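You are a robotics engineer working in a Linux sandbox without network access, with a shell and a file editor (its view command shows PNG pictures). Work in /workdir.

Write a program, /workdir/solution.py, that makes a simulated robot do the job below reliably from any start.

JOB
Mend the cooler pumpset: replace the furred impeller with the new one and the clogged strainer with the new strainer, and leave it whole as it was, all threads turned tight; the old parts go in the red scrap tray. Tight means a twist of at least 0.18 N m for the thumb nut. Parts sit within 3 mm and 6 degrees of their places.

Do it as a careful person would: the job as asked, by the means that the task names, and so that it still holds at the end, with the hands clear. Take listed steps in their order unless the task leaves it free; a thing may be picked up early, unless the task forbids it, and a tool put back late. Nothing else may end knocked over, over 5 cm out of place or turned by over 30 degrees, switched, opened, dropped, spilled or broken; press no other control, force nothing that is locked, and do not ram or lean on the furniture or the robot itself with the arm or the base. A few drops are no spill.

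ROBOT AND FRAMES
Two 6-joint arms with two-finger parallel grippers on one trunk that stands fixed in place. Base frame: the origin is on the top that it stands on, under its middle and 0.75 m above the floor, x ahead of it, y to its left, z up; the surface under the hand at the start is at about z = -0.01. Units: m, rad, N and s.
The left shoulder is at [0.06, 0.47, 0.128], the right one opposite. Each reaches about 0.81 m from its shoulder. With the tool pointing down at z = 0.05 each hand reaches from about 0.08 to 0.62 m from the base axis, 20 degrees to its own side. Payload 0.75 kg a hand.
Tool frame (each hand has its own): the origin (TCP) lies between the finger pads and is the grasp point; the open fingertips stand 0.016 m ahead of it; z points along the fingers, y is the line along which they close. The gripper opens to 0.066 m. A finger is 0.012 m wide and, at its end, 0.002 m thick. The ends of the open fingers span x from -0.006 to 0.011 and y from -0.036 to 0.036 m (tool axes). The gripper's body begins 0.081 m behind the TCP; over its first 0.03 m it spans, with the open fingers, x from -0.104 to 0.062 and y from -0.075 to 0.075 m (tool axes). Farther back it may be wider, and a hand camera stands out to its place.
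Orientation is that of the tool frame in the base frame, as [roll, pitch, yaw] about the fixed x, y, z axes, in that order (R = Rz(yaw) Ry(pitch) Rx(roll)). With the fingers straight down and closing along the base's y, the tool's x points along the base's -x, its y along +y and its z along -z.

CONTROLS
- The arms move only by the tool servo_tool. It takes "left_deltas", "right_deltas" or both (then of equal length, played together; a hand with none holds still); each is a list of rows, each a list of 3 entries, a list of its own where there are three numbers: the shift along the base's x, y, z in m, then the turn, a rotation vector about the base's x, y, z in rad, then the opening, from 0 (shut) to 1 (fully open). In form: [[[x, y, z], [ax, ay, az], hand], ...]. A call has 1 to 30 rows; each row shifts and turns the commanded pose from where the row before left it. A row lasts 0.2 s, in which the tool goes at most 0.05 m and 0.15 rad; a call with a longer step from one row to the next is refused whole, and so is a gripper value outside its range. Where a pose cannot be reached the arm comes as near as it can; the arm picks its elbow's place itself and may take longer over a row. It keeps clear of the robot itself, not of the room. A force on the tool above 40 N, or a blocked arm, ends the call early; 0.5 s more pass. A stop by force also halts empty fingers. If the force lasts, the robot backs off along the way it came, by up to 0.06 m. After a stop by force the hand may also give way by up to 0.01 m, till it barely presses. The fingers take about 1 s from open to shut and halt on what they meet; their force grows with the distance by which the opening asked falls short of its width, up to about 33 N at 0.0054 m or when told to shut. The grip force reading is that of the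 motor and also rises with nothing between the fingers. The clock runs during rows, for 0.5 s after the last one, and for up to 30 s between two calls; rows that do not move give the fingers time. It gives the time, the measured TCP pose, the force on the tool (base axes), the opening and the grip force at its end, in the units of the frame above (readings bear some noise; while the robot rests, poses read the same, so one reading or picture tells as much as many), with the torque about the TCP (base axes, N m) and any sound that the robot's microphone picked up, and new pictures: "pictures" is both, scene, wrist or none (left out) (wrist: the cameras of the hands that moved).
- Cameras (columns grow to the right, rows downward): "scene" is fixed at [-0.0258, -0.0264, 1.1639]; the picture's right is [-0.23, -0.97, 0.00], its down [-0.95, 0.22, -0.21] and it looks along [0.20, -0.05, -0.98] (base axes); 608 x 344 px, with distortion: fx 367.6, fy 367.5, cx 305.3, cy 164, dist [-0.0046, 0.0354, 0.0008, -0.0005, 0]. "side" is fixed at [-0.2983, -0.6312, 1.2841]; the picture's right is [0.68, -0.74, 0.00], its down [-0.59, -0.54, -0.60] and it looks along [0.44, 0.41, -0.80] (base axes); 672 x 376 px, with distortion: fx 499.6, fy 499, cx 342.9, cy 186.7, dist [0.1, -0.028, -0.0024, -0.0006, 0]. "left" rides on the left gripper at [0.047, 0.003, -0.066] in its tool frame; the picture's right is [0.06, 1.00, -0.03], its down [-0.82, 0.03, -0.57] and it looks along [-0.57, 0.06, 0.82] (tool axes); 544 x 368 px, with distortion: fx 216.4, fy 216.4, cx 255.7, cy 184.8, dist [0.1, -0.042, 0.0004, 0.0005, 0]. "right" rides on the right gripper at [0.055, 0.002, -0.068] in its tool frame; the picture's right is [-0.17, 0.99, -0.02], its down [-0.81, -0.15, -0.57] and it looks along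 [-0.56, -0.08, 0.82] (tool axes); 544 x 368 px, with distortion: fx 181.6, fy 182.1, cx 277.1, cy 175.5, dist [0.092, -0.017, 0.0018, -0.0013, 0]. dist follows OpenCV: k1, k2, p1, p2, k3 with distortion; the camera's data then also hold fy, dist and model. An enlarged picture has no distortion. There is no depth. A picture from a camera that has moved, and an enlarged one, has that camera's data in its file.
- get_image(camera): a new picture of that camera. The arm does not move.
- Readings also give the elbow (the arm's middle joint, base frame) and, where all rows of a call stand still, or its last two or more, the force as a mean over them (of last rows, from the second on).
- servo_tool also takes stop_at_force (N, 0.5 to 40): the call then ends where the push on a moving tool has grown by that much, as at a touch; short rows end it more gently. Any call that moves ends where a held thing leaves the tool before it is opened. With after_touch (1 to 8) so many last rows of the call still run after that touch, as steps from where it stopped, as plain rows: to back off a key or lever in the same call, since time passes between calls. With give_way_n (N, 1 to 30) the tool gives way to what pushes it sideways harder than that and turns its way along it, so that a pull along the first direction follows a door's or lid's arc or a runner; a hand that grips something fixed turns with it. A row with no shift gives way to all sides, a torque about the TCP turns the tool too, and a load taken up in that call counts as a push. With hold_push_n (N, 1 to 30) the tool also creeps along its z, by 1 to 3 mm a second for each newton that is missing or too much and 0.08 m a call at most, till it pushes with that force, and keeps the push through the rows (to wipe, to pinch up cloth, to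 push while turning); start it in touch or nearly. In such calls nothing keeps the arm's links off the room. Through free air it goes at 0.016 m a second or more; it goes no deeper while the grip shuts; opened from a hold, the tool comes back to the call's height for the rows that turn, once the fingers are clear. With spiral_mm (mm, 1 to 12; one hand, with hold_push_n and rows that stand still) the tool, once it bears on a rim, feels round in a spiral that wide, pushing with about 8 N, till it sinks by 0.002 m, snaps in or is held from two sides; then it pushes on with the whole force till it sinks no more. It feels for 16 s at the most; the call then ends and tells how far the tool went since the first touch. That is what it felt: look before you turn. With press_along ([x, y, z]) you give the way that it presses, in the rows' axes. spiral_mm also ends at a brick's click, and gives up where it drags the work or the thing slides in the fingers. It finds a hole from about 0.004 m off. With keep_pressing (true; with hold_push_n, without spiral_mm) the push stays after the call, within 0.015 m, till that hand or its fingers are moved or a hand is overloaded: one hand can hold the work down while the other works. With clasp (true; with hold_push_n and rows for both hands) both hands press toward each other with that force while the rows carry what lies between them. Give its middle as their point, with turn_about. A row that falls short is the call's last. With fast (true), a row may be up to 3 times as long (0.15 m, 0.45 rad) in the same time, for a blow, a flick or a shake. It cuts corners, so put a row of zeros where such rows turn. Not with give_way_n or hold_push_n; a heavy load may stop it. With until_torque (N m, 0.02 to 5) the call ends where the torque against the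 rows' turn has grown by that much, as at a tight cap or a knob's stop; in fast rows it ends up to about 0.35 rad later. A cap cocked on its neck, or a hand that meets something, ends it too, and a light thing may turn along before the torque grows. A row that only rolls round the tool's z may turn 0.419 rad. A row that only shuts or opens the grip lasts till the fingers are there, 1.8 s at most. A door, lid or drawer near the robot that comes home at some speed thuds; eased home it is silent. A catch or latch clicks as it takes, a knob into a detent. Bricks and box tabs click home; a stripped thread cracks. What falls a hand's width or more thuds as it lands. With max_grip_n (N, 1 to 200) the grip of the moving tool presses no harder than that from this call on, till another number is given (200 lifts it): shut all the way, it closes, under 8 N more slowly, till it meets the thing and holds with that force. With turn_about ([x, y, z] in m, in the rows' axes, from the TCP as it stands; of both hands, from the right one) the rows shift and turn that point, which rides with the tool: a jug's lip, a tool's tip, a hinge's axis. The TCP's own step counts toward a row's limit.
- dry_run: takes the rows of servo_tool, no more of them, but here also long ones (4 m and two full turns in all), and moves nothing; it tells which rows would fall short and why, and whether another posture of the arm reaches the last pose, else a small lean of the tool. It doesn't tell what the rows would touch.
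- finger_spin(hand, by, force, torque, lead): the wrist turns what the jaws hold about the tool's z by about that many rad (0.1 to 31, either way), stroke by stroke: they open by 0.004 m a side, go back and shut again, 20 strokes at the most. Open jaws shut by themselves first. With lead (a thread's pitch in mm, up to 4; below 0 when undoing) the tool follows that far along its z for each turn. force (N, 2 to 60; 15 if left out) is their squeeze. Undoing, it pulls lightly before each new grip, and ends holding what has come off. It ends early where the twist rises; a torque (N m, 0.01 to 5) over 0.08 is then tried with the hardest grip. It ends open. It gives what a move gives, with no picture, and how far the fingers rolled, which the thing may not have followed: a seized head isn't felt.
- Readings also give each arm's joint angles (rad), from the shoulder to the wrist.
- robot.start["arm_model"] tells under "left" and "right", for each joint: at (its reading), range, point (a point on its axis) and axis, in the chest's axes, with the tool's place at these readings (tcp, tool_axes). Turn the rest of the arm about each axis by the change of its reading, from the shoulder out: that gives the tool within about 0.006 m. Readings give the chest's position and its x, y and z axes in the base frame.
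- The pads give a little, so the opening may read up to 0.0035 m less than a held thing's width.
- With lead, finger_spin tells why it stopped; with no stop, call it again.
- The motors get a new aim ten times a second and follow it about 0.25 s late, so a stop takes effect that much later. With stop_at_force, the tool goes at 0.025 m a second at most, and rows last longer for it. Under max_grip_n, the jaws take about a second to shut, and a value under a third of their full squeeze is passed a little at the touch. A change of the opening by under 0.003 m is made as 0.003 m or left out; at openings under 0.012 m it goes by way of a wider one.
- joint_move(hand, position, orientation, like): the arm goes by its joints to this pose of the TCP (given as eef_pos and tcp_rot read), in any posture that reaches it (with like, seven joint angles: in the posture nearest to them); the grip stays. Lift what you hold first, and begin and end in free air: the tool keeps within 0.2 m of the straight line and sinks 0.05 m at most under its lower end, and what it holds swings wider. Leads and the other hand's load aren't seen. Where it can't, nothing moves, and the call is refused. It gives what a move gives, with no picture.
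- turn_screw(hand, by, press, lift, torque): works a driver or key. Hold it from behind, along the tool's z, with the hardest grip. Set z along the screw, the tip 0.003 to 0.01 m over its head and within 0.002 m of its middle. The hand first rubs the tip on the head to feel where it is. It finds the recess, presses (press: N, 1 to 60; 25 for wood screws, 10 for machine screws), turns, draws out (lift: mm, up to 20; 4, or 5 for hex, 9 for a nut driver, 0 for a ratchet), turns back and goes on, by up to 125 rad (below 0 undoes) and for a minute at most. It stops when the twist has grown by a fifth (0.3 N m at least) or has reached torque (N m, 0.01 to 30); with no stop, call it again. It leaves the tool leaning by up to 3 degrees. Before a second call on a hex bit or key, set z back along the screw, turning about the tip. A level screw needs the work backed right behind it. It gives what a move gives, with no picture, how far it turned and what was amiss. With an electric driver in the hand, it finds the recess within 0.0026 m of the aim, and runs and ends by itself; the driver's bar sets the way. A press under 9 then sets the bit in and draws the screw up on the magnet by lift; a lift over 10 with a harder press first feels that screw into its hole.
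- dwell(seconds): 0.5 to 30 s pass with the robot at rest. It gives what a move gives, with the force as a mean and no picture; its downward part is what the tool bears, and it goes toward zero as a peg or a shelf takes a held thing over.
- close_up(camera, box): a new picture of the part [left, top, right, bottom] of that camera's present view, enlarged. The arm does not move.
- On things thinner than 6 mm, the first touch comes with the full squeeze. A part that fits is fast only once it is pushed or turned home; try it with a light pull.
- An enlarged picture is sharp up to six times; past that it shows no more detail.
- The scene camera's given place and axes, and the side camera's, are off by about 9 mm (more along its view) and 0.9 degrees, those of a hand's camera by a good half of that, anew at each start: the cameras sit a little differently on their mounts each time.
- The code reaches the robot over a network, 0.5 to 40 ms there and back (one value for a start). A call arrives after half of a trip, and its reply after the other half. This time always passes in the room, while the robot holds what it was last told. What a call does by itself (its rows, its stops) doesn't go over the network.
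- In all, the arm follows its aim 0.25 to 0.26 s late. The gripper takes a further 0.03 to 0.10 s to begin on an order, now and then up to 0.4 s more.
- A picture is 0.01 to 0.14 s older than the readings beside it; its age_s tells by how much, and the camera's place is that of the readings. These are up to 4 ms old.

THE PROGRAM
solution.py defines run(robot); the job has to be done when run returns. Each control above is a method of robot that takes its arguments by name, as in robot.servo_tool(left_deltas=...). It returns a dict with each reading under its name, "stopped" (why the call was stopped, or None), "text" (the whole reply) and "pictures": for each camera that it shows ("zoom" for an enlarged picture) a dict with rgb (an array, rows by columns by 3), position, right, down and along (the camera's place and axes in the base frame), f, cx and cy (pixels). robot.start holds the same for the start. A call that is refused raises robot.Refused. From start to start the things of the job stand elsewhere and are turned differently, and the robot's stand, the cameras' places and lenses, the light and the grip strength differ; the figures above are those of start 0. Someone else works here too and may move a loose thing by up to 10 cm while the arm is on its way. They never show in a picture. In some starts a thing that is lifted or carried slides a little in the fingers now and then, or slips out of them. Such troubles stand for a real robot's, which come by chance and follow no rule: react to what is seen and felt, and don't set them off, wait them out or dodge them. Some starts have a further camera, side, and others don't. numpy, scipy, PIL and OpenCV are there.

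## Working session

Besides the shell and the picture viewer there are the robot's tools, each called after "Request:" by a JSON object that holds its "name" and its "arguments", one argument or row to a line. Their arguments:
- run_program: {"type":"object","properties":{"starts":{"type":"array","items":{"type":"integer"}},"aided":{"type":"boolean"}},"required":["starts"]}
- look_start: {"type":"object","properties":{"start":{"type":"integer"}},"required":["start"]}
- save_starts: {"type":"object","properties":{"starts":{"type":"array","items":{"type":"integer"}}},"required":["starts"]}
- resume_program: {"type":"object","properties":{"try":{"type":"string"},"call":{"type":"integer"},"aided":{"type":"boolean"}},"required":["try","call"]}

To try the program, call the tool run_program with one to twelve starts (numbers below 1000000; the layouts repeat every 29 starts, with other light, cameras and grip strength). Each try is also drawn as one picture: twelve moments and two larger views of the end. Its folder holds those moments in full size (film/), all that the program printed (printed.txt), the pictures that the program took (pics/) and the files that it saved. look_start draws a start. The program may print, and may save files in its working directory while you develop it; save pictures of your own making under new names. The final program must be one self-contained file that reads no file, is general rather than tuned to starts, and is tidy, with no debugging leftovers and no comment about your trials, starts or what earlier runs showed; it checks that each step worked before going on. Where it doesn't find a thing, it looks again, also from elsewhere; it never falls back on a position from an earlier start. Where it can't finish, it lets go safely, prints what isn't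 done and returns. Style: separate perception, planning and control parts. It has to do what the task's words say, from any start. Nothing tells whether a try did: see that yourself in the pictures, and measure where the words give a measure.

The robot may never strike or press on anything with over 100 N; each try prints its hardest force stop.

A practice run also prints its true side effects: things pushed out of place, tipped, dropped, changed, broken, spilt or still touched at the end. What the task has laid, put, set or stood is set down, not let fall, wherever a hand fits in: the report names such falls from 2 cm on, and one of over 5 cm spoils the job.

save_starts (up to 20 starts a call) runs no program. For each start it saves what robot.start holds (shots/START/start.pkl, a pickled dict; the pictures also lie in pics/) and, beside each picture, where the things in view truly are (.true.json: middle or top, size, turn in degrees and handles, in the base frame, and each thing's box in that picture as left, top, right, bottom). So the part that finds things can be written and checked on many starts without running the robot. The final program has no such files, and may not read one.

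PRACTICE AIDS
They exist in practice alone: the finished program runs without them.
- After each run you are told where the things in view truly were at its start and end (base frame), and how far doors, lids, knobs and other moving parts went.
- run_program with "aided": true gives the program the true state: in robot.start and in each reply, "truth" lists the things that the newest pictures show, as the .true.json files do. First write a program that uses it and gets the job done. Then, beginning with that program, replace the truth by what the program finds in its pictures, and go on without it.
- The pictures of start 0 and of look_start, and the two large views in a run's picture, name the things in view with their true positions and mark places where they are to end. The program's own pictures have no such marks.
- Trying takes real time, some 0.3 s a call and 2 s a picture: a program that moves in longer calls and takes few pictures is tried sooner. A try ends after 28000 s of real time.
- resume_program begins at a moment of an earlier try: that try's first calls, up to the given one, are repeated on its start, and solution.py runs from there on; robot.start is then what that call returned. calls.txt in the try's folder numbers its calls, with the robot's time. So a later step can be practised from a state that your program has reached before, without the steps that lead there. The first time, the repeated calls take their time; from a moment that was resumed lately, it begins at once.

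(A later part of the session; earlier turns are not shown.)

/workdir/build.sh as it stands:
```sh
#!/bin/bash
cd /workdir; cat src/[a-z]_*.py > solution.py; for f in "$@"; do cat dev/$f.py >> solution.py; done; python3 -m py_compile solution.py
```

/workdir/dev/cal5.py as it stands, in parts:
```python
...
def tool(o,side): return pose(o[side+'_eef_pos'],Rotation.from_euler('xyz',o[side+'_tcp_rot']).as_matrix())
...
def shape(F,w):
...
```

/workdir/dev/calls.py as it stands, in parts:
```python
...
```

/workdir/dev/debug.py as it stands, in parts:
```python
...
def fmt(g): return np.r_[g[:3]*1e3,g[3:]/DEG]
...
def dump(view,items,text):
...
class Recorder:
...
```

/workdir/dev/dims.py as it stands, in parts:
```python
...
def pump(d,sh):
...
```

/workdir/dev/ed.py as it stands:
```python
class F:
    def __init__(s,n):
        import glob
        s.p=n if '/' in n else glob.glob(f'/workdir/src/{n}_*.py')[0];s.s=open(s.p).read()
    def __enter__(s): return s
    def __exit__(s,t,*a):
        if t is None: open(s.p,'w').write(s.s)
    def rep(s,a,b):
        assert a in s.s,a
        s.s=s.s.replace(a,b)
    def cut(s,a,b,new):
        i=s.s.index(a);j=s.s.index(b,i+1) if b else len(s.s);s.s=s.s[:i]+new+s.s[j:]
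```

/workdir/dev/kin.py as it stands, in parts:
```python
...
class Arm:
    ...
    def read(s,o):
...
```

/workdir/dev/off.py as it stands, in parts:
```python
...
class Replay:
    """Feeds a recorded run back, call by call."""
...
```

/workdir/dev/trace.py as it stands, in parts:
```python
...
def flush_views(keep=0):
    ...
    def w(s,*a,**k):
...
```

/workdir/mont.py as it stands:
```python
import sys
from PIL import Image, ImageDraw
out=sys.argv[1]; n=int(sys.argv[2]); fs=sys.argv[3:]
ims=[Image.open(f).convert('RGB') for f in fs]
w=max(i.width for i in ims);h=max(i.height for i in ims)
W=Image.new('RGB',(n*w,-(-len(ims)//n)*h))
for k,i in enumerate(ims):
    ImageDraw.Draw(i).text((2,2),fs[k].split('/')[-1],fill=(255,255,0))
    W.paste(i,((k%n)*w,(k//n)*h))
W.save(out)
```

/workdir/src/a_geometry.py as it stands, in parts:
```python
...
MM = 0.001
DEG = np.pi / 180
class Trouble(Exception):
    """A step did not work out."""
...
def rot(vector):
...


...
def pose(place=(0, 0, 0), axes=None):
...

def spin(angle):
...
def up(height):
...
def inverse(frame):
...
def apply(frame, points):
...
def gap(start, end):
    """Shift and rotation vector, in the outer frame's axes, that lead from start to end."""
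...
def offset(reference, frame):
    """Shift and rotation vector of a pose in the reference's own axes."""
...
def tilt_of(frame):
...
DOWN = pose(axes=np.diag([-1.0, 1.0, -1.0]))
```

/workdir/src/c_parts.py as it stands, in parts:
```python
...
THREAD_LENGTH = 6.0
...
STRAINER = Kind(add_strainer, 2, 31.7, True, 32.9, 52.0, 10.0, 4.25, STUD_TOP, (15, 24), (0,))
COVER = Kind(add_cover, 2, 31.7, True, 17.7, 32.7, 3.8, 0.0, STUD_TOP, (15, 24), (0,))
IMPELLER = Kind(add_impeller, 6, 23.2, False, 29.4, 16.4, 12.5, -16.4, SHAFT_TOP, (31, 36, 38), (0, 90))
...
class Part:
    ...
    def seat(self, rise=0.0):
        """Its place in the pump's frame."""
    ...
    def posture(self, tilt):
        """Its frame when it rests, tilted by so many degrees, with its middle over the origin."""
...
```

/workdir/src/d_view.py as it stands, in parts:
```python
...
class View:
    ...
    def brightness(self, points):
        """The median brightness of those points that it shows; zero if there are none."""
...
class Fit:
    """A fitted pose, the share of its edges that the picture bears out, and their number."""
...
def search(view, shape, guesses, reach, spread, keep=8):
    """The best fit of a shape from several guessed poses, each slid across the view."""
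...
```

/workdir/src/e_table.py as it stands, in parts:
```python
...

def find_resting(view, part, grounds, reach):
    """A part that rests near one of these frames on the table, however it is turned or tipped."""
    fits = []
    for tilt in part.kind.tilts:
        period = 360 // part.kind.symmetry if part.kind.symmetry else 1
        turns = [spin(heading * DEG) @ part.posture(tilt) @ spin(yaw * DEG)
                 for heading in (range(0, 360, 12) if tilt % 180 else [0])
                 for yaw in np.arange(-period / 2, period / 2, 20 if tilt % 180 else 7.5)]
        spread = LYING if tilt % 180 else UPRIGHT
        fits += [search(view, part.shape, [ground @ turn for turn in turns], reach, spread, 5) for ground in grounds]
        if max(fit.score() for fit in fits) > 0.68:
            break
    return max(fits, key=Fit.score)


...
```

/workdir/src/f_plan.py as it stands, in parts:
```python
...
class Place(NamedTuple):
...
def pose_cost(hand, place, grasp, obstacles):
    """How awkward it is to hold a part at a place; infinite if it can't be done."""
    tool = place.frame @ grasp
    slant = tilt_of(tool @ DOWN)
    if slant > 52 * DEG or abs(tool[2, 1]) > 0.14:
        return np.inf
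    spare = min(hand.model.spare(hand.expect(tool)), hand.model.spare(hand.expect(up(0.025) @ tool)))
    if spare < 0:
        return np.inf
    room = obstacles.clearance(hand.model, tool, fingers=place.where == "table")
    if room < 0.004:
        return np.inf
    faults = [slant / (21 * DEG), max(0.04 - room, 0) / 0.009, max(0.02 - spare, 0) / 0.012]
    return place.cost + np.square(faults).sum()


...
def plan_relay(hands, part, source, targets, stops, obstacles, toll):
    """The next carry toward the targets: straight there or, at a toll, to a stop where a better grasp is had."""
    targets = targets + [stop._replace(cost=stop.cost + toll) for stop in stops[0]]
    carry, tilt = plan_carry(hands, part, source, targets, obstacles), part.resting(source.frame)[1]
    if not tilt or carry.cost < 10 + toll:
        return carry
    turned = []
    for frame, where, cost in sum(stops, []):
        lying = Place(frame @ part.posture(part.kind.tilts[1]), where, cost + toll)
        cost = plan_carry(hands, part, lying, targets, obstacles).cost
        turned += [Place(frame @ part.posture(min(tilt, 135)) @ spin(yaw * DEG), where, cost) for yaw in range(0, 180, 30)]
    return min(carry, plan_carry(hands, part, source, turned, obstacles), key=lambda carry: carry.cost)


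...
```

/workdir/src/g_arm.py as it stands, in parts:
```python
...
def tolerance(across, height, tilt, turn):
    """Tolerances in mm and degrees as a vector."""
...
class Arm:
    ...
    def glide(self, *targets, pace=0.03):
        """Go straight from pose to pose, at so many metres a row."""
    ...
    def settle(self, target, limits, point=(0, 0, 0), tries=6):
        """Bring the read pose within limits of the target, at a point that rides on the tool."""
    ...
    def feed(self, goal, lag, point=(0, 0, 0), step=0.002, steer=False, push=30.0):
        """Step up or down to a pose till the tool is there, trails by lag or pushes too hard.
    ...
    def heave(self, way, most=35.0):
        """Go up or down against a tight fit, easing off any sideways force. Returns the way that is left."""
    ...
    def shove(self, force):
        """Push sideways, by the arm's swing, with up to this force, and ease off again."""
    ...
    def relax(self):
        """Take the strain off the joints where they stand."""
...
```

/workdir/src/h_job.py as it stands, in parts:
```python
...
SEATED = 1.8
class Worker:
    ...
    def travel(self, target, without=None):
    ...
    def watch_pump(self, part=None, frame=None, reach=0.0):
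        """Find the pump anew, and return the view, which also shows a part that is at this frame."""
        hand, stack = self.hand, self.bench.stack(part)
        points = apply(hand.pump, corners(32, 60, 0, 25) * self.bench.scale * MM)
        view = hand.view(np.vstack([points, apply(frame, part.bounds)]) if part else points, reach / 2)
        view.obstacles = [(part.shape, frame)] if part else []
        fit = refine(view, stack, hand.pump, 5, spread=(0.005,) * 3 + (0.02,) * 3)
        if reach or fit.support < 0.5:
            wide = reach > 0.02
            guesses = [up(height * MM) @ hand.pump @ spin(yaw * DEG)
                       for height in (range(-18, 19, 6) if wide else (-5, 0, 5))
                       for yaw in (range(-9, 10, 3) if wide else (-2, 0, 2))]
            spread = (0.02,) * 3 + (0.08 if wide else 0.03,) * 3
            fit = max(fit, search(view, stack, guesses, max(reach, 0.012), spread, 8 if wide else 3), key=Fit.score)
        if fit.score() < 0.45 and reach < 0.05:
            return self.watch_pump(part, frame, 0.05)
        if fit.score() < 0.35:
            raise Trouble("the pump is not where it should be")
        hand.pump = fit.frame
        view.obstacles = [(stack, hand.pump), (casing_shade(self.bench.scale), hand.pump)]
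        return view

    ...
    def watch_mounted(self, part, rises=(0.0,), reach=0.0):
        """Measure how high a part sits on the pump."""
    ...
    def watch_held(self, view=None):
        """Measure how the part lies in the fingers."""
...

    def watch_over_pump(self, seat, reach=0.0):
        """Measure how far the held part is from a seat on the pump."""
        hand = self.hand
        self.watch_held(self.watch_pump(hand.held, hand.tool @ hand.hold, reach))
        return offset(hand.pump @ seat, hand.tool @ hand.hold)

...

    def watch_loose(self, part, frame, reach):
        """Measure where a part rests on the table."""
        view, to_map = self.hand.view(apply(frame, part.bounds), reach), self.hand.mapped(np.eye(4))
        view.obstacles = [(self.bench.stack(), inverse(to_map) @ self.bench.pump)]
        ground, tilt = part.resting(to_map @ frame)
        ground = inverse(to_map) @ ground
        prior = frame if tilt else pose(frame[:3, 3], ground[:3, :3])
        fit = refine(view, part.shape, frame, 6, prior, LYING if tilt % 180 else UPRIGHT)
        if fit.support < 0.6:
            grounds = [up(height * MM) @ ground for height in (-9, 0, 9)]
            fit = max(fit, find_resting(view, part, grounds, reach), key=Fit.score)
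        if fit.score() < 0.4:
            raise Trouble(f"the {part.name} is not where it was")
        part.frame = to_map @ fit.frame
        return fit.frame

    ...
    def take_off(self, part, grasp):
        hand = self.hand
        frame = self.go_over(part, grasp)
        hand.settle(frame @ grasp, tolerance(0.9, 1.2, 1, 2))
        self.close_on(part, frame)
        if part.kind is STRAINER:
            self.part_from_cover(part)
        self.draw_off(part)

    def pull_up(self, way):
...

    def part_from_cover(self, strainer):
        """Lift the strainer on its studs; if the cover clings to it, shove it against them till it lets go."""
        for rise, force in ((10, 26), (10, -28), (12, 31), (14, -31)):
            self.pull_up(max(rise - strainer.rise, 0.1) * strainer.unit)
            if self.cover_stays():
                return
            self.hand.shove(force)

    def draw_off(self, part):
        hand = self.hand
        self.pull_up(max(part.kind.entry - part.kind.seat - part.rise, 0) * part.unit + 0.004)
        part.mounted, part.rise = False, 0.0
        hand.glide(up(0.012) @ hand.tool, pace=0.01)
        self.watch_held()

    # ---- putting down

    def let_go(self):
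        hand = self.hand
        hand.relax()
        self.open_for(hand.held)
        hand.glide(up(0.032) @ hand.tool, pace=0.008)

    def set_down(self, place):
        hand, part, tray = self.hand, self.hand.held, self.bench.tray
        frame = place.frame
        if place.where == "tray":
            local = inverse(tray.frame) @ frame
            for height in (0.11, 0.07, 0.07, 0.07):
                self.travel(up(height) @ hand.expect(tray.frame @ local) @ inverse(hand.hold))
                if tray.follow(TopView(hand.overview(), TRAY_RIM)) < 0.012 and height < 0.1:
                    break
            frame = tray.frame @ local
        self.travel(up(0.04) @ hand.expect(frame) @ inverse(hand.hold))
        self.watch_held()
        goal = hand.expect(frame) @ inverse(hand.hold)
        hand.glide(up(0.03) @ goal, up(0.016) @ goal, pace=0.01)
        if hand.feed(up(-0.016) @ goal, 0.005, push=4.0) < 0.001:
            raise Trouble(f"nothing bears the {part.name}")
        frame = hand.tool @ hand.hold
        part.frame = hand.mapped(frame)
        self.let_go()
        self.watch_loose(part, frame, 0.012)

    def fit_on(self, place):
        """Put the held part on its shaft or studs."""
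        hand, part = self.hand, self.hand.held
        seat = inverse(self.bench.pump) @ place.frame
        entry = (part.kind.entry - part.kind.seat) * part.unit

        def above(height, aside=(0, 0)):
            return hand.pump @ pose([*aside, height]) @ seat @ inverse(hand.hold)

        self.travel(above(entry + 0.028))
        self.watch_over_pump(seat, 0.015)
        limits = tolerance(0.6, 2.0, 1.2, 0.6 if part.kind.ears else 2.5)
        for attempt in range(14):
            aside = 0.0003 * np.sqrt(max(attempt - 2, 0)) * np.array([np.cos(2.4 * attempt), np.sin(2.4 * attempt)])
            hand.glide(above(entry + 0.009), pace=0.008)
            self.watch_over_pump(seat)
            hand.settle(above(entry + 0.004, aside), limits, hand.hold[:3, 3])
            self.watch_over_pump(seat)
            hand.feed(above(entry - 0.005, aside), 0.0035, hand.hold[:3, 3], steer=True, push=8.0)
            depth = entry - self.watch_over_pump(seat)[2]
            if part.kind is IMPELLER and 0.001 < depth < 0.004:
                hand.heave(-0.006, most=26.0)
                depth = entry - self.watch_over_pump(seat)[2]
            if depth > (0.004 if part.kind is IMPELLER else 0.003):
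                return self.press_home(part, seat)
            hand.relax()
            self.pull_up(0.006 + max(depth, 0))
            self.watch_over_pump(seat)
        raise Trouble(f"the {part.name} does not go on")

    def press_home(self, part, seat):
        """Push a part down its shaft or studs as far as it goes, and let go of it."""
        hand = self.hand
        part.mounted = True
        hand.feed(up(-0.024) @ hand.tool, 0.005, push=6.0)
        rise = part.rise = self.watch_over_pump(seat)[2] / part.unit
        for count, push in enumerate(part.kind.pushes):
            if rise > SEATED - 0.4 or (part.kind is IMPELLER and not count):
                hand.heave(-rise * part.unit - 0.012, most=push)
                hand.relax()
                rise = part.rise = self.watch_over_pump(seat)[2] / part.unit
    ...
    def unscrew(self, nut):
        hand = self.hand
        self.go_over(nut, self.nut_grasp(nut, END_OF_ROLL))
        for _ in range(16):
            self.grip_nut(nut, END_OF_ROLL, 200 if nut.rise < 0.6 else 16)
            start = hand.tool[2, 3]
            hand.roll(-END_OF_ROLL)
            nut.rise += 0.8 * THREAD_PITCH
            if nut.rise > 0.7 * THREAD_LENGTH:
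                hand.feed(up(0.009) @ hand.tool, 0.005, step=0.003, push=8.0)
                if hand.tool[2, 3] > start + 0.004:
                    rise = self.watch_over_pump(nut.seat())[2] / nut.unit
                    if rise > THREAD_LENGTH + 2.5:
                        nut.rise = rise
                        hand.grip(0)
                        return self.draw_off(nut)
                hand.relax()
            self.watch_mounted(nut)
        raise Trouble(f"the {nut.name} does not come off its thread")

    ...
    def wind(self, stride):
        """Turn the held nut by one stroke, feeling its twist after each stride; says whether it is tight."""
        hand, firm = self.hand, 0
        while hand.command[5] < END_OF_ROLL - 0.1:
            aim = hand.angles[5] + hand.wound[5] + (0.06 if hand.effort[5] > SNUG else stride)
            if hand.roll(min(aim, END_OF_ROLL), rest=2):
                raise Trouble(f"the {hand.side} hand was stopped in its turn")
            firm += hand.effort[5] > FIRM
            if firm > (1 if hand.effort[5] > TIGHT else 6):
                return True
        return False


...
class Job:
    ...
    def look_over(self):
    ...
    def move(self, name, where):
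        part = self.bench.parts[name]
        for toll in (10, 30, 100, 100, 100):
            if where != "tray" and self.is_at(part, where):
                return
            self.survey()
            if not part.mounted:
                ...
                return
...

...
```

```bash
cd /workdir && cat > /tmp/e1.py <<'EOF'
from ed import F
with F('e') as f:
    f.rep('''def find_resting(view''','''def find_near(view, shape, frame, reach):
    """A large shape near a pose; the farther off it may be, the more it may be turned and tilted."""
    wide = reach > 0.02
    heights, yaws, tilts = (range(-16, 17, 8), range(-9, 10, 3), (-5, 0, 5)) if wide else ((-5, 0, 5), (-2, 0, 2), (0,))
    guesses = [up(height * MM) @ frame @ pose(axes=rot(np.array([x, y, yaw]) * DEG))
               for height in heights for yaw in yaws for x in tilts for y in tilts]
    return search(view, shape, guesses, reach, (0.02,) * 3 + (0.08 if wide else 0.03,) * 3, 10 if wide else 3)


def find_resting(view''')
with F('h') as f:
    f.rep('''            wide = reach > 0.02
            guesses = [up(height * MM) @ hand.pump @ spin(yaw * DEG)
                       for height in (range(-18, 19, 6) if wide else (-5, 0, 5))
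                       for yaw in (range(-9, 10, 3) if wide else (-2, 0, 2))]
            spread = (0.02,) * 3 + (0.08 if wide else 0.03,) * 3
            fit = max(fit, search(view, stack, guesses, max(reach, 0.012), spread, 8 if wide else 3), key=Fit.score)
''','''            fit = max(fit, find_near(view, stack, hand.pump, max(reach, 0.012)), key=Fit.score)
''')
    f.cut('''    def watch_over_pump(self''','''    def watch_loose(self''','''    def watch_over_pump(self, reach=0.0):
        """Measure how high the held part is above its seat, and return the view."""
        hand, part = self.hand, self.hand.held
        view = self.watch_pump(part, hand.tool @ hand.hold, reach)
        self.watch_held(view)
        part.rise = offset(hand.pump @ part.seat(), hand.tool @ hand.hold)[2] / part.unit
        return view

    def cover_stays(self):
        """Whether the light cover, not the dark casing, shows below the strainer that is being lifted."""
        hand, strainer, cover = self.hand, self.hand.held, self.bench.parts["cover"]
        view = self.watch_over_pump()
        frame, outline = hand.tool @ hand.hold, cover.shape.samples[:, :3] * [1, 1, 0] * cover.unit
        view.obstacles = []
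        basket = view.brightness(apply(frame @ up(STRAINER.height * cover.unit), 0.3 * outline))
        view.obstacles = [(strainer.shape, frame), (cover.shape, frame @ inverse(strainer.seat()))]
        return view.brightness(apply(hand.pump @ up(0.003), outline)) > 0.65 * basket

''')
    f.rep('''        if part.kind is STRAINER:
            self.part_from_cover(part)
        self.draw_off(part)
''','''        (self.part_from_cover if part.kind is STRAINER else self.draw_off)(part)
''')
    f.cut('''    def part_from_cover(self''','''    # ---- putting down''','''    def draw_off(self, part):
        hand = self.hand
        self.pull_up(max(part.kind.entry - part.kind.seat - part.rise, 0) * part.unit + 0.004)
        part.mounted = False
        hand.glide(up(0.012) @ hand.tool, pace=0.01)
        self.watch_held()

    def part_from_cover(self, strainer):
        """Draw the strainer off; if the cover clings to it, shove that against the studs till it lets go."""
        hand = self.hand
        for _ in range(3):
            level = up((12.5 - strainer.rise) * strainer.unit) @ hand.tool
            self.pull_up(max(8 - strainer.rise, 0.1) * strainer.unit)
            for force in (30, -32, 34, -34):
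                hand.feed(level, 0.005, step=0.001)
                if self.cover_stays():
                    break
                hand.shove(force)
            self.draw_off(strainer)
            if self.cover_stays():
                return
            self.thread_on(strainer, strainer.seat(), COVER.entry)
        raise Trouble("the cover clings to the strainer")

''')
    f.cut('''    def fit_on(self''','''        self.let_go()
        self.watch_mounted(part, (-rise''','''    def fit_on(self, place):
        part = self.hand.held
        self.thread_on(part, inverse(self.bench.pump) @ place.frame, part.kind.entry - part.kind.seat)
        self.press_home(part)

    def thread_on(self, part, seat, entry):
        """Start the held part on its shaft or studs, which it meets so far above its seat."""
        hand = self.hand

        def above(height, aside=(0, 0)):
            return hand.pump @ pose([*aside, entry * part.unit + height]) @ seat @ inverse(hand.hold)

        def watch_depth():
            self.watch_over_pump()
            return (entry - part.rise) * part.unit

        self.travel(above(0.028))
        self.watch_over_pump(0.015)
        limits = tolerance(0.6, 2.0, 1.2, 0.6 if part.kind.ears else 2.5)
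        for attempt in range(14):
            aside = 0.0003 * np.sqrt(max(attempt - 2, 0)) * np.array([np.cos(2.4 * attempt), np.sin(2.4 * attempt)])
            hand.glide(above(0.009), pace=0.008)
            self.watch_over_pump()
            hand.settle(above(0.004, aside), limits, hand.hold[:3, 3])
            self.watch_over_pump()
            hand.feed(above(-0.005, aside), 0.0035, hand.hold[:3, 3], steer=True, push=8.0)
            depth = watch_depth()
            if part.kind is IMPELLER and 0.001 < depth < 0.004:
                hand.heave(-0.006, most=26.0)
                depth = watch_depth()
            part.mounted = depth > (0.004 if part.kind is IMPELLER else 0.003)
            if part.mounted:
                return
            hand.relax()
            self.pull_up(0.006 + max(depth, 0))
            self.watch_over_pump()
        raise Trouble(f"the {part.name} does not go on")

    def press_home(self, part):
        """Push a part down its shaft or studs as far as it goes, and let go of it."""
        hand = self.hand
        hand.feed(up(-0.024) @ hand.tool, 0.005, push=6.0)
        self.watch_over_pump()
        for count, push in enumerate(part.kind.pushes):
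            if part.rise > SEATED - 0.4 or (part.kind is IMPELLER and not count):
                hand.heave(-part.rise * part.unit - 0.012, most=push)
                hand.relax()
                self.watch_over_pump()
        rise = part.rise
''')
    f.rep('''                    rise = self.watch_over_pump(nut.seat())[2] / nut.unit
                    if rise > THREAD_LENGTH + 2.5:
                        nut.rise = rise
''','''                    self.watch_over_pump()
                    if nut.rise > THREAD_LENGTH + 2.5:
''')
    f.rep('''                raise Trouble(f"the {hand.side} hand was stopped in its turn")
''','''                return False
''')
    f.rep("(10, 30, 100, 100, 100)","(10, 15, 30, 100, 100, 100)")
with F('f') as f:
    f.rep('''    slant = tilt_of(tool @ DOWN)
    if slant > 52 * DEG or''','''    slant, (easy_slant, most_slant) = tilt_of(tool @ DOWN) / DEG, (9, 30) if place.where == "pump" else (21, 52)
    if slant > most_slant or''')
    f.rep("slant / (21 * DEG)","slant / easy_slant")
    f.rep('''        turned += [Place(frame @ part.posture(min(tilt, 135)) @ spin(yaw * DEG), where, cost) for yaw in range(0, 180, 30)]
''','''        turned += [Place(frame @ part.posture(min(tilt, 135)) @ spin(yaw * DEG), where, cost)
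                   for yaw in range(0, 180, 30)]
''')
EOF
PYTHONPATH=dev python3 /tmp/e1.py; grep -H "plan " runs/024_*/log.txt | grep -v "slant 0 \|slant -0 " | cut -c5-140
```

```text
/024_start10/log.txt:[188 286] plan clogged strainer left cost 7.2 slant 36 to tray [0.37 0.16] yaw -172
/024_start10/log.txt:[274 391] plan furred impeller left cost 7.6 slant 36 to tray [0.42 0.23] yaw 92
/024_start10/log.txt:[352 498] plan new impeller right cost 3.2 slant 12 to pump [ 0.3  -0.11] yaw -19
/024_start11/log.txt:[353 492] plan new impeller right cost 11.5 slant 12 to pump [ 0.2  -0.03] yaw -23
/024_start11/log.txt:[371 531] plan new impeller right cost 1.5 slant 12 to pump [ 0.2  -0.03] yaw 7
/024_start11/log.txt:[460 636] plan new strainer right cost 3.9 slant 12 to pump [ 0.2  -0.03] yaw -8
/024_start30/log.txt:[244 352] plan clogged strainer left cost 4.3 slant -24 to tray [0.19 0.15] yaw -18
/024_start30/log.txt:[353 470] plan furred impeller left cost 3.3 slant 24 to tray [0.23 0.22] yaw 4
/024_start32/log.txt:[470 606] plan right nut right cost 0.6 slant 12 to pump [ 0.24 -0.07] yaw 6
/024_start35/log.txt:[231 342] plan clogged strainer left cost 1.5 slant -12 to tray [0.41 0.23] yaw 17
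/024_start35/log.txt:[321 445] plan furred impeller left cost 0.7 slant -12 to tray [0.39 0.31] yaw -5
/024_start37/log.txt:[404 543] plan new impeller right cost 5.5 slant 24 to pump [0.31 0.06] yaw -68
/024_start37/log.txt:[515 663] plan new strainer right cost 3.5 slant 12 to pump [0.31 0.06] yaw -143
/024_start37/log.txt:[600 759] plan right nut right cost 0.7 slant -12 to pump [0.32 0.01] yaw 7
/024_start41/log.txt:[226 336] plan clogged strainer left cost 8.7 slant 36 to tray [0.15 0.22] yaw 173
/024_start41/log.txt:[372 505] plan furred impeller left cost 6.6 slant 24 to tray [0.19 0.28] yaw 30
/024_start41/log.txt:[510 667] plan new strainer left cost 10.0 slant 36 to pump [ 0.31 -0.1 ] yaw 126
/024_start41/log.txt:[554 745] plan new strainer left cost 8.2 slant -36 to pump [ 0.31 -0.1 ] yaw -39
/024_start41/log.txt:[788 942] plan new strainer left cost 8.0 slant -36 to pump [ 0.31 -0.1 ] yaw -39
/024_start41/log.txt:[805 970] plan new strainer left cost 7.9 slant -36 to pump [ 0.31 -0.1 ] yaw -39
/024_start5/log.txt:[477 607] plan new strainer right cost 2.6 slant 12 to pump [0.34 0.02] yaw -149
/024_start5/log.txt:[520 669] plan right nut right cost 0.5 slant -12 to pump [ 0.34 -0.03] yaw 1
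/024_start8/log.txt:[430 581] plan new impeller right cost 4.5 slant 24 to pump [0.31 0.06] yaw -173
/024_start8/log.txt:[532 705] plan new strainer right cost 3.3 slant 12 to pump [0.31 0.06] yaw -143
/024_start8/log.txt:[573 759] plan right nut left cost 0.7 slant -12 to pump [0.32 0.01] yaw 7
/024_start9/log.txt:[188 288] plan clogged strainer left cost 5.0 slant 24 to tray [0.36 0.24] yaw 99
/024_start9/log.txt:[278 392] plan furred impeller left cost 3.4 slant 24 to tray [0.3  0.21] yaw -164
/024_start9/log.txt:[630 814] plan left nut right cost 0.6 slant -12 to pump [ 0.35 -0.02] yaw 19
```

```bash
cd /workdir && ./build.sh debug trace && ls shots | tr '\n' ' ' && cat > /tmp/t3.py <<'EOF'
exec(open('/workdir/dev/off.py').read())
_fn=find_near
def find_near(v,s,fr,reach):
    t=time.time();f=_fn(v,s,fr,reach);print(' ',REC[0].calls,reach,'%.2f'%f.support,fmt(gap(fr,f.frame)),'%.1fs'%(time.time()-t))
    if reach>.06: raise KeyError
    return f
for st in (14,0,5,9):
    REC[0]=r=Recorder(Replay(f'024_start{st}',st));job=Job(r);print(st)
    try: job.look_over()
    except (Trouble,KeyError) as e: pass
EOF
mkdir -p /tmp/w; python3 /tmp/t3.py
```

```text
0 1 10 11 12 13 14 2 3 4 5 6 7 8 9 14
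  14 0.07 0.68 [-23.6   15.51  -3.23  -2.96  -4.02   3.96] 5.2s
0
  14 0.07 0.67 [-4.05 -0.79  5.27  1.75  3.65  0.65] 5.0s
5
  14 0.07 0.71 [13.72 -2.99  3.54 -0.79  0.38  1.51] 5.2s
9
  14 0.07 0.69 [ -1.95 -19.25   4.73   0.66  -0.23  -1.  ] 5.4s
```

```bash
cd /workdir && cat > dev/exp7.py <<'EOF'

def truth(robot,cam,*names):
    robot.get_image(camera=cam)
    return [(t['name'][-8:],t['centre'],t['yaw'],t.get('tilt')) for t in robot.truth if any(n in t['name'] for n in names)]
LEVEL=14.5
def run(robot):
    robot,job=mid(robot,'017_start8',3,277)
    h,o=job.hands;w=job.workers[h];p=job.bench.parts['clogged strainer'];c=job.bench.parts['cover'];h.opening=0;o.opening=o.width/.066
    try:
        def show(t):
            tr=truth(robot,'scene','cover','clogged');print(t,[a[1][2] for a in tr],'rise %.1f'%p.rise,'z %.1f'%(h.tool[2,3]*1e3));return tr
        w.watch_pump(reach=0.015);h.held=p;h.hold=inverse(h.tool)@h.pump@p.seat();show('start')
        w.draw_off(p);show(('off',w.cover_stays()))
        w.thread_on(p,p.seat(),COVER.entry);show('on')
        level=up((LEVEL-p.rise)*p.unit)@h.tool
        for f in (12,-15,18,-21,24,-27,30,-33):
            h.feed(level,0.005,step=0.001);s=w.cover_stays();show(('level',s))
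            if s: break
            h.shove(f);show(f)
        w.draw_off(p);show(('off',w.cover_stays()))
    except Exception: print(traceback.format_exc()[-400:])
    finally: flush_views();pickle.dump(robot.trace,open('trace.pkl','wb'))
EOF
./build.sh debug trace mid exp7
```

```text
(no output)
```

Request:
{"name": "resume_program", "arguments": {
  "try": "017_start8",
  "call": 277,
  "aided": true
}}

```text
start 8: the program ran to its end; ended at 576 s after 241 calls; force stops 0; side effects: wp strainer old is still touched; picture: runs/025_start8/film.png
truly, at the start (base frame, m): new impeller middle [0.428, -0.045, 0.007], turned -128.0 degrees; pump cover middle [0.311, 0.053, 0.125], turned -83.0 degrees; new strainer middle [0.395, -0.255, 0.009], turned 138.0 degrees; thumb nut middle [0.305, 0.101, 0.148], turned 45.0 degrees; thumb nut middle [0.317, 0.004, 0.148], turned -55.0 degrees; clogged strainer middle [0.311, 0.053, 0.137], turned -83.0 degrees; red scrap tray top [0.246, 0.404, -0.003], turned -88.0 degrees; red scrap tray middle [0.246, 0.404, 0.007], turned -88.0 degrees; peg block middle [0.258, -0.34, 0.013], turned -94.0 degrees; cooler pumpset leaflet middle [0.64, -0.101, 0.136], turned -80.0 degrees
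truly, at the end (base frame, m): new impeller middle [0.428, -0.045, 0.007], turned -128.0 degrees; pump cover middle [0.319, 0.054, 0.133], turned -76.0 degrees; new strainer middle [0.395, -0.255, 0.009], turned 138.0 degrees; thumb nut middle [0.212, 0.213, 0.015], turned -50.0 degrees; thumb nut middle [0.142, -0.027, 0.015], turned 59.0 degrees; furred impeller middle [0.311, 0.053, 0.115], turned -83.0 degrees; clogged strainer middle [0.313, 0.054, 0.163], turned -83.0 degrees; peg block middle [0.258, -0.34, 0.013], turned -94.0 degrees; cooler pumpset leaflet middle [0.64, -0.101, 0.136], turned -80.0 degrees; red scrap tray middle [0.246, 0.404, 0.007], turned -88.0 degrees
start [0.125, 0.137] rise 0.0 z 150.9
('off', False) [0.153, 0.165] rise 28.4 z 178.8
Traceback (most recent call last):
  File "solution.py", line 2054, in run
    w.thread_on(p,p.seat(),COVER.entry);show('on')
    ~~~~~~~~~~~^^^^^^^^^^^^^^^^^^^^^^^^
  File "solution.py", line 1661, in thread_on
    raise Trouble(f"the {part.name} does not go on")
<run_path>.Trouble: the clogged strainer does not go on
```

```bash
cd /workdir && tr -s ' ' < runs/025_start8/log.txt | cut -c1-170 | head -50
```

```text
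[279 0] !! get_image ['taken']
[286 404] feed left 0.1 F [-5.7 9.3 -9. ] err [-0.2 0.2 0.07 -0.09 -0.06 0. ]
[288 406] watch_held 0.68 hold [ 0.7 0.25 29.87] [ 0.39 -1.06] rel [ 0.58 0.64 27.91] tilt [-0.73 -0.01] yaw 0.1
[289 406] watch_held 0.74 0.68 hold [ 0.75 0.26 29.88] [ 0.34 -0.71] rel [ 0.01 -0.08 27.36] tilt [-0.48 0.09] yaw -0.2
[289 406] brightness 88 n 930
[289 406] brightness 46 n 118
[290 406] !! get_image ['taken']
[292 408] watch_held 0.72 0.69 hold [ 0.64 0.31 29.89] [ 0.34 -0.85] rel [ 0.6 -0.15 47.06] tilt [-0.09 -0.26] yaw -0.4
[294 409] watch_held 0.64 0.67 hold [ 0.66 0.36 29.91] [ 0.66 -1.21] rel [-4.16 2.93 26.99] tilt [-2.11 0.64] yaw 1.0
[299 413] watch_held 0.51 0.66 hold [ 0.68 0.37 29.9 ] [ 0.51 -1.11] rel [-5.21 0.55 25.1 ] tilt [-1.73 0.08] yaw 0.0
[300 414] feed left 17.0 F [-5.4 8.1 -2.9] err [ 1.64 -2.33 -17. 0.66 0.69 0.04]
[301 414] watch_held 0.50 0.68 hold [ 0.75 0.33 29.88] [ 0.3 -0.75] rel [-5.1 2.1 32.57] tilt [-1.4 0.4] yaw -0.3
[303 416] feed left 0.3 F [-10.8 17.2 -9.2] err [ 0. 0. 0.3 0.06 0.11 -0.28]
[304 416] watch_held 0.53 0.66 hold [ 0.72 0.28 29.81] [ 0.41 -1.02] rel [-4.45 7.28 45.11] tilt [-1.71 2.03] yaw 0.0
[307 418] watch_held 0.67 0.64 hold [ 0.83 0.16 29.77] [ 0.24 -0.69] rel [11.48 -5.02 19.63] tilt [ 5.03 -2.68] yaw -0.6
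[310 423] watch_held 0.76 0.69 hold [ 0.81 0.18 29.8 ] [ 0.38 -0.91] rel [ 0.35 0.11 21.58] tilt [0.48 0.27] yaw 0.8
[313 426] feed left 4.4 F [ 9.7 -16.4 13.7] err [-0.6 0.45 -4.42 0.18 0.25 -0.18]
[314 426] watch_held 0.75 0.65 hold [ 1.43 0.5 29.92] [-1.42 -1.49] rel [ 0.67 0.22 18.6 ] tilt [ 0.23 -1.58] yaw -0.2
[317 429] feed left 0.9 F [-6.4 12.9 -8.1] err [ 0.8 0.5 0.86 -0.09 -0.07 0. ]
[318 429] watch_held 0.74 0.69 hold [ 1.48 0.36 29.81] [-1.54 -1.46] rel [-0.28 0.05 23.77] tilt [ 0.07 -1.82] yaw -0.6
[320 430] watch_held 0.74 0.70 hold [ 1.44 0.32 29.82] [-1.56 -1.21] rel [-2.7 -1.82 27.76] tilt [ 0.39 -0.04] yaw -0.3
[324 433] watch_held 0.74 0.66 hold [ 1.46 0.44 29.84] [-1.52 -1.29] rel [ 0.4 0.38 22.54] tilt [0.32 0.06] yaw -0.0
[328 437] feed left 4.0 F [ 10. -14.8 14.1] err [-1.12 -1.26 -4. -0.05 0.08 0.01]
[329 437] watch_held 0.73 0.69 hold [ 1.6 0.46 29.86] [-2.06 -1.45] rel [ 1.24 1.5 18.2 ] tilt [ 0.07 -0.56] yaw -0.2
[333 441] feed left -0.3 F [-6.2 9.2 -8.2] err [-0.3 -1.4 -0.34 -0.49 -0.2 0. ]
[334 441] watch_held 0.73 0.66 hold [ 1.53 0.44 29.8 ] [-1.74 -1.55] rel [ 1.54 4.68 25.53] tilt [ 0.15 -1.05] yaw -0.1
[336 442] watch_held 0.74 0.65 hold [ 1.55 0.38 29.8 ] [-1.88 -1.26] rel [ 0.73 1.49 29.75] tilt [ 0.5 -0.16] yaw -0.2
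[339 444] watch_held 0.72 0.64 hold [ 1.58 0.34 29.8 ] [-1.84 -1.13] rel [ 0.45 0.32 22.1 ] tilt [0.58 0.24] yaw 0.4
[343 448] feed left 3.9 F [ 8.1 -10.8 10.9] err [-0.86 -0.78 -3.94 0.28 0.24 -0.13]
[344 448] watch_held 0.73 0.66 hold [ 1.52 0.42 29.84] [-1.73 -1.15] rel [ 1.29 0.84 17.83] tilt [-0.2 0.36] yaw 0.2
[349 452] feed left -2.0 F [-4.8 10. -8.3] err [ 0.6 -0.8 -1.97 -0.43 -0.09 0.11]
[350 452] watch_held 0.74 0.67 hold [ 1.52 0.32 29.78] [-1.8 -1.23] rel [ 0.9 1.93 26.57] tilt [-0.22 -0.14] yaw 0.1
[352 453] watch_held 0.73 0.67 hold [ 1.5 0.33 29.8 ] [-1.79 -1.34] rel [ 0.12 2.41 27.25] tilt [-0.24 -0.31] yaw -0.0
[357 457] watch_held 0.74 0.66 hold [ 1.51 0.32 29.78] [-1.75 -1.33] rel [-0.19 0.14 22.32] tilt [ 0.38 -1.03] yaw 0.0
[362 462] feed left 3.5 F [ 11.8 -14.6 15.5] err [-0.74 0.89 -3.54 0.69 0.33 -0.28]
[363 462] watch_held 0.73 0.65 hold [ 1.77 0.39 29.81] [-2.36 -1.34] rel [ 0.55 -0.89 18.06] tilt [0.01 0.11] yaw -0.0
[366 465] feed left -1.8 F [-9. 13.6 -8.7] err [ 0.8 1.5 -1.8 0.35 -0.1 -0.05]
[367 465] watch_held 0.74 0.65 hold [ 1.87 0.37 29.73] [-2.54 -1.34] rel [-0.93 -2.84 29.85] tilt [0.27 0.38] yaw -0.1
[369 466] watch_held 0.74 0.65 hold [ 1.87 0.38 29.71] [-2.6 -1.29] rel [-0.4 -2.22 29.28] tilt [0.29 0.19] yaw 0.3
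[373 469] watch_held 0.73 0.68 hold [ 1.77 0.39 29.8 ] [-2.39 -1.54] rel [ 0.5 -0.06 23.35] tilt [-0.17 -0.29] yaw -0.2
[378 474] feed left 3.2 F [ 10. -15.8 13.4] err [-0.73 0.47 -3.18 0.38 0.28 0.02]
[379 474] watch_held 0.73 0.65 hold [ 1.8 0.46 29.82] [-2.46 -1.4 ] rel [ 1.29 -0.81 17.13] tilt [-0.02 0.34] yaw 0.0
[383 477] feed left 0.4 F [-6.3 10.9 -8.4] err [-0.5 -0.1 0.43 0. 0. 0. ]
[384 477] watch_held 0.73 0.67 hold [ 1.77 0.49 29.82] [-2.45 -1.49] rel [ 1.87 -0.84 24.54] tilt [-0.21 0.34] yaw 0.0
[386 478] watch_held 0.74 0.66 hold [ 1.84 0.42 29.78] [-2.53 -1.38] rel [ 0.27 -0.36 27.62] tilt [-0.16 0.03] yaw -0.3
[389 480] watch_held 0.72 0.65 hold [ 1.75 0.43 29.86] [-2.54 -1.35] rel [ 0.17 0.31 24.09] tilt [ 0.02 -0.09] yaw 0.4
[394 485] feed left 3.8 F [ 7.5 -11. 11. ] err [-0.01 -0.26 -3.82 0.48 0.39 0.02]
[395 485] watch_held 0.70 0.68 hold [ 1.76 0.51 29.84] [-2.5 -1.44] rel [ 0.4 0.61 17.81] tilt [-0.43 0.4 ] yaw -0.3
[399 489] feed left 0.7 F [-6. 9.3 -9.1] err [-0.3 0.1 0.75 -0.09 -0.07 -0. ]
[400 489] watch_held 0.72 0.64 hold [ 1.74 0.46 29.82] [-2.56 -1.36] rel [ 0.28 0.76 24.3 ] tilt [-0.21 0.42] yaw -0.2
```

```bash
cd /workdir && python3 mont.py /tmp/m.png 3 runs/025_start8/v0{289,294,301,307,310,314}.jpg; python3 dev/calls.py 025_start8 293 313 q | cut -c1-190
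```

```text
293 409.2 l 4 d [-0.73  4.22 -5.32] pos [315.9  57.1 177.8] F [ 12.9 -21.8   5.3] M [ 0.24  0.23 -0.05] w 0.0476 33.2 q [1.019, 0.485, 1.045, -0.009, 1.644, 0.063]
295 410.2 l 2 d [  7.15  -5.76 -20.83] pos [319.9  55.2 171.9] F [-13.1  20.1  -8.2] M [-0.22 -0.21  0.07] w 0.0476 32.2 q [1.004, 0.529, 0.997, 0.021, 1.681, 0.031]
296 411.4 l 2 d [ 1.84 -0.41  2.33] pos [322.2  53.8 173.5] F [-6.7  9.8 -2.3] M [0.15 0.07 0.  ] w 0.0476 32.8 q [1.002, 0.538, 0.974, 0.016, 1.693, 0.031]
297 412.3 l 2 d [-1.61  1.1   0.2 ] pos [322.   54.6 173.7] F [-9.2 12.7 -6.4] M [-0.3 -0.2  0. ] w 0.0476 32.8 q [1.002, 0.538, 0.974, 0.016, 1.696, 0.031]
298 413.2 l 2 d [-0.89 -0.56  0.1 ] pos [321.6  54.3 174.3] F [-12.9  19.3  -8.8] M [-0.26 -0.26  0.02] w 0.0476 32.8 q [1.0, 0.538, 0.97, 0.021, 1.698, 0.031]
300 414.2 l 2 d [4.16 2.21 6.18] pos [325.4  57.  179.9] F [-5.4  8.1 -2.9] M [0.22 0.05 0.05] w 0.0476 33.1 q [0.983, 0.539, 0.951, 0.044, 1.717, 0.014]
302 415.5 l 2 d [-1.33  1.7   6.1 ] pos [325.8  57.7 180.6] F [ 1.6 -0.7  0. ] M [ 0.05  0.11 -0.06] w 0.0476 33.2 q [0.983, 0.539, 0.949, 0.04, 1.721, 0.014]
303 416.4 l 2 d [ 0.86 -0.15  1.26] pos [325.8  57.7 186.3] F [-10.8  17.2  -9.2] M [-0.21 -0.21 -0.04] w 0.0476 32.6 q [0.983, 0.539, 0.929, 0.04, 1.74, 0.019]
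305 417.9 l 4 d [  5.81  -6.87 -20.84] pos [330.6  51.7 168.4] F [-14.6  21.4  -8.8] M [-0.24 -0.21  0.05] w 0.0476 33.1 q [0.977, 0.614, 0.864, 0.047, 1.773, 0.019]
308 422.2 l 3 d [-16.77   7.25  19.8 ] pos [317.1  57.3 173.7] F [ 13.5 -19.8   5.8] M [ 0.27  0.29 -0.01] w 0.0476 32.9 q [1.014, 0.483, 1.063, -0.002, 1.623, 0.065]
309 423.2 l 2 d [-0.95 -0.59 -1.72] pos [316.   56.3 172.3] F [ 13.1 -21.    5.9] M [ 0.32  0.26 -0.01] w 0.0476 33.1 q [1.018, 0.483, 1.068, -0.002, 1.618, 0.068]
311 424.2 l 2 d [  0.03  -1.17 -11.81] pos [315.6  56.2 170.4] F [ 7.1 -9.6  5. ] M [0.04 0.12 0.02] w 0.0476 32.6 q [1.021, 0.483, 1.075, -0.01, 1.613, 0.061]
312 425.1 l 2 d [-0.02 -0.03 -2.25] pos [315.5  56.1 170.3] F [  8.9 -11.6   6.8] M [0.34 0.27 0.03] w 0.0476 32.5 q [1.023, 0.483, 1.075, -0.012, 1.611, 0.061]
313 426.1 l 2 d [ 0.03  0.02 -2.25] pos [316.1  55.8 169.2] F [  9.7 -16.4  13.7] M [0.46 0.26 0.04] w 0.0476 32.6 q [1.023, 0.482, 1.08, -0.014, 1.604, 0.061]
```

View /tmp/m.png

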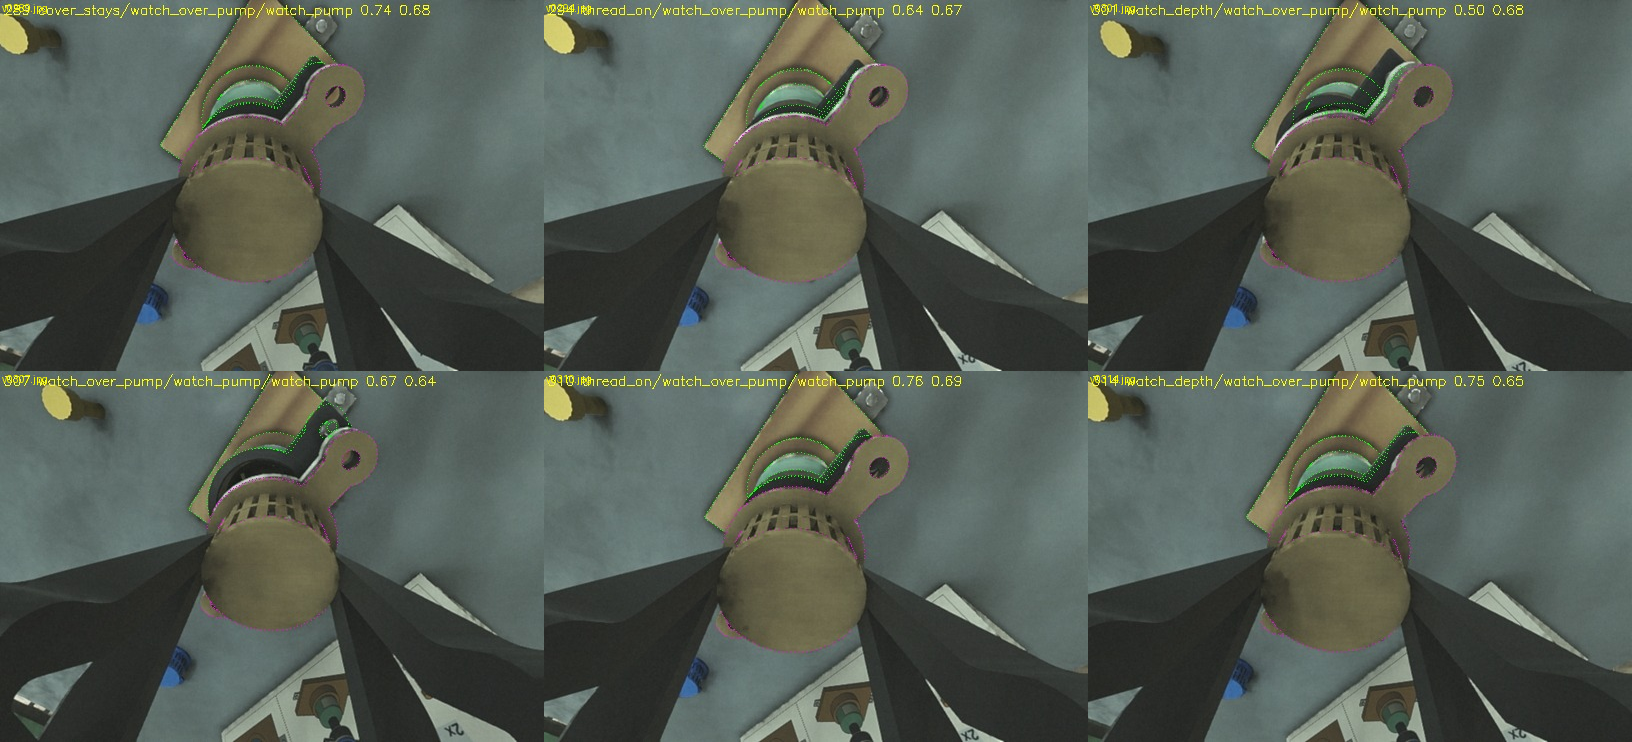

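```bash
cd /workdir && PYTHONPATH=dev python3 - <<'EOF'
from ed import F
with F('/workdir/dev/exp7.py') as f:
    f.cut("        w.draw_off(p);show(('off'","        level=","")
    f.rep("        for f in (12","        w.pull_up(8*p.unit)\n        for f in (12")
EOF
./build.sh debug trace mid exp7
```

```text
(no output)
```

Request:
{"name": "resume_program", "arguments": {
  "try": "017_start8",
  "call": 277,
  "aided": true
}}

```text
start 8: the program ran to its end; ended at 421 s after 33 calls; force stops 0; side effects: wp strainer old is still touched; picture: runs/026_start8/film.png
truly, at the start (base frame, m): new impeller middle [0.428, -0.045, 0.007], turned -128.0 degrees; pump cover middle [0.311, 0.053, 0.125], turned -83.0 degrees; new strainer middle [0.395, -0.255, 0.009], turned 138.0 degrees; thumb nut middle [0.305, 0.101, 0.148], turned 45.0 degrees; thumb nut middle [0.317, 0.004, 0.148], turned -55.0 degrees; clogged strainer middle [0.311, 0.053, 0.137], turned -83.0 degrees; red scrap tray top [0.246, 0.404, -0.003], turned -88.0 degrees; red scrap tray middle [0.246, 0.404, 0.007], turned -88.0 degrees; peg block middle [0.258, -0.34, 0.013], turned -94.0 degrees; cooler pumpset leaflet middle [0.64, -0.101, 0.136], turned -80.0 degrees
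truly, at the end (base frame, m): new impeller middle [0.428, -0.045, 0.007], turned -128.0 degrees; pump cover middle [0.312, 0.053, 0.125], turned -83.0 degrees; new strainer middle [0.395, -0.255, 0.009], turned 138.0 degrees; thumb nut middle [0.212, 0.213, 0.015], turned -50.0 degrees; thumb nut middle [0.142, -0.027, 0.015], turned 59.0 degrees; furred impeller middle [0.311, 0.053, 0.115], turned -83.0 degrees; clogged strainer middle [0.312, 0.053, 0.168], turned -85.0 degrees; peg block middle [0.258, -0.34, 0.013], turned -94.0 degrees; cooler pumpset leaflet middle [0.64, -0.101, 0.136], turned -80.0 degrees; red scrap tray middle [0.246, 0.404, 0.007], turned -88.0 degrees
start [0.125, 0.137] rise 0.0 z 150.9
('level', False) [0.138, 0.151] rise 14.4 z 164.6
12 [0.125, 0.153] rise 14.4 z 166.9
('level', True) [0.125, 0.15] rise 13.3 z 163.7
('off', True) [0.125, 0.168] rise 32.5 z 181.9
```

```bash
cd /workdir && python3 dev/calls.py 026_start8 280 305 q | cut -c1-190; grep bright runs/026_start8/log.txt | tr '\n' ' '; sed -i 's/^LEVEL=14.5/LEVEL=12.8/' dev/exp7.py; ./build.sh debug trace mid exp7
```

```text
280 398.9 l 2 d [ 0.28 -0.16  9.01] pos [314.5  56.6 153.6] F [-5.9  7.3 -8.3] M [-0.27 -0.18  0.01] w 0.0476 32.9 q [1.03, 0.476, 1.141, -0.024, 1.548, 0.058]
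281 399.8 l 2 d [-0.04  0.07  2.6 ] pos [314.4  56.6 156.7] F [-5.7  8.9 -8.3] M [-0.25 -0.18  0.05] w 0.0476 32.8 q [1.03, 0.476, 1.131, -0.024, 1.559, 0.058]
282 400.7 l 2 d [-0.04  0.07  2.6 ] pos [314.5  56.3 159.3] F [-4.7  8.6 -8.1] M [-0.27 -0.21  0.02] w 0.0476 32.8 q [1.03, 0.476, 1.122, -0.024, 1.567, 0.058]
283 401.6 l 2 d [-0.    0.01  0.32] pos [314.6  56.2 159.8] F [-4.5  8.3 -8.3] M [-0.27 -0.23 -0.01] w 0.0476 33.1 q [1.03, 0.476, 1.121, -0.024, 1.569, 0.058]
284 402.6 l 2 d [-0.01  0.02  0.85] pos [314.8  56.  161.1] F [-5.2  6.5 -7.6] M [-0.26 -0.18  0.02] w 0.0476 33.2 q [1.03, 0.476, 1.117, -0.024, 1.571, 0.058]
285 403.5 l 2 d [-0.01  0.02  0.84] pos [314.7  56.  161.9] F [-5.4  9.8 -7.5] M [-0.25 -0.18  0.  ] w 0.0476 32.9 q [1.03, 0.476, 1.114, -0.024, 1.574, 0.058]
286 404.4 l 2 d [-0.01  0.02  0.84] pos [314.7  56.  162. ] F [-5.8  7.9 -7.9] M [-0.23 -0.2  -0.04] w 0.0476 33.4 q [1.03, 0.476, 1.112, -0.024, 1.576, 0.058]
287 405.4 l 2 d [-0.01  0.02  0.85] pos [314.5  56.1 162.7] F [-5.   8.6 -7.8] M [-0.24 -0.21 -0.01] w 0.0476 32.6 q [1.03, 0.476, 1.11, -0.024, 1.578, 0.058]
288 406.3 l 2 d [-0.01  0.02  0.85] pos [314.4  56.3 162.8] F [-5.1  8.3 -8.3] M [-0.28 -0.25 -0.04] w 0.0476 32.5 q [1.03, 0.476, 1.11, -0.024, 1.58, 0.058]
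289 407.2 l 2 d [-0.01  0.02  0.85] pos [314.5  56.3 164.6] F [-5.9  8.5 -7.8] M [-0.3  -0.2  -0.02] w 0.0476 32.7 q [1.03, 0.476, 1.105, -0.024, 1.585, 0.058]
[290 407] brightness 87 n 930 [290 407] brightness 0 n 0 [303 418] brightness 94 n 930 [303 418] brightness 148 n 104 [309 421] brightness 88 n 930 [309 421] brightness 133 n 131 Traceback (most recent call last):
  File "/workdir/dev/calls.py", line 9, in <module>
    print(n,'%.1f'%r['t'],s[0],len(rows),'d',np.sum([x[0] for x in rows],0)*1e3,'pos',np.array(r[s+'_eef_pos'])*1e3,'F',np.array(r[s+'_force']),'M',np.array(r[s+'_moment']),'w',r[s+'_gripper_width'],r[s+'_grasp_force'],'q',np.array(r[s+'_joint angles'])[[0,1,3,4,5,6]].tolist() if len(sys.argv)>4 else '')
                   ~^^^^^
KeyError: 't'
```

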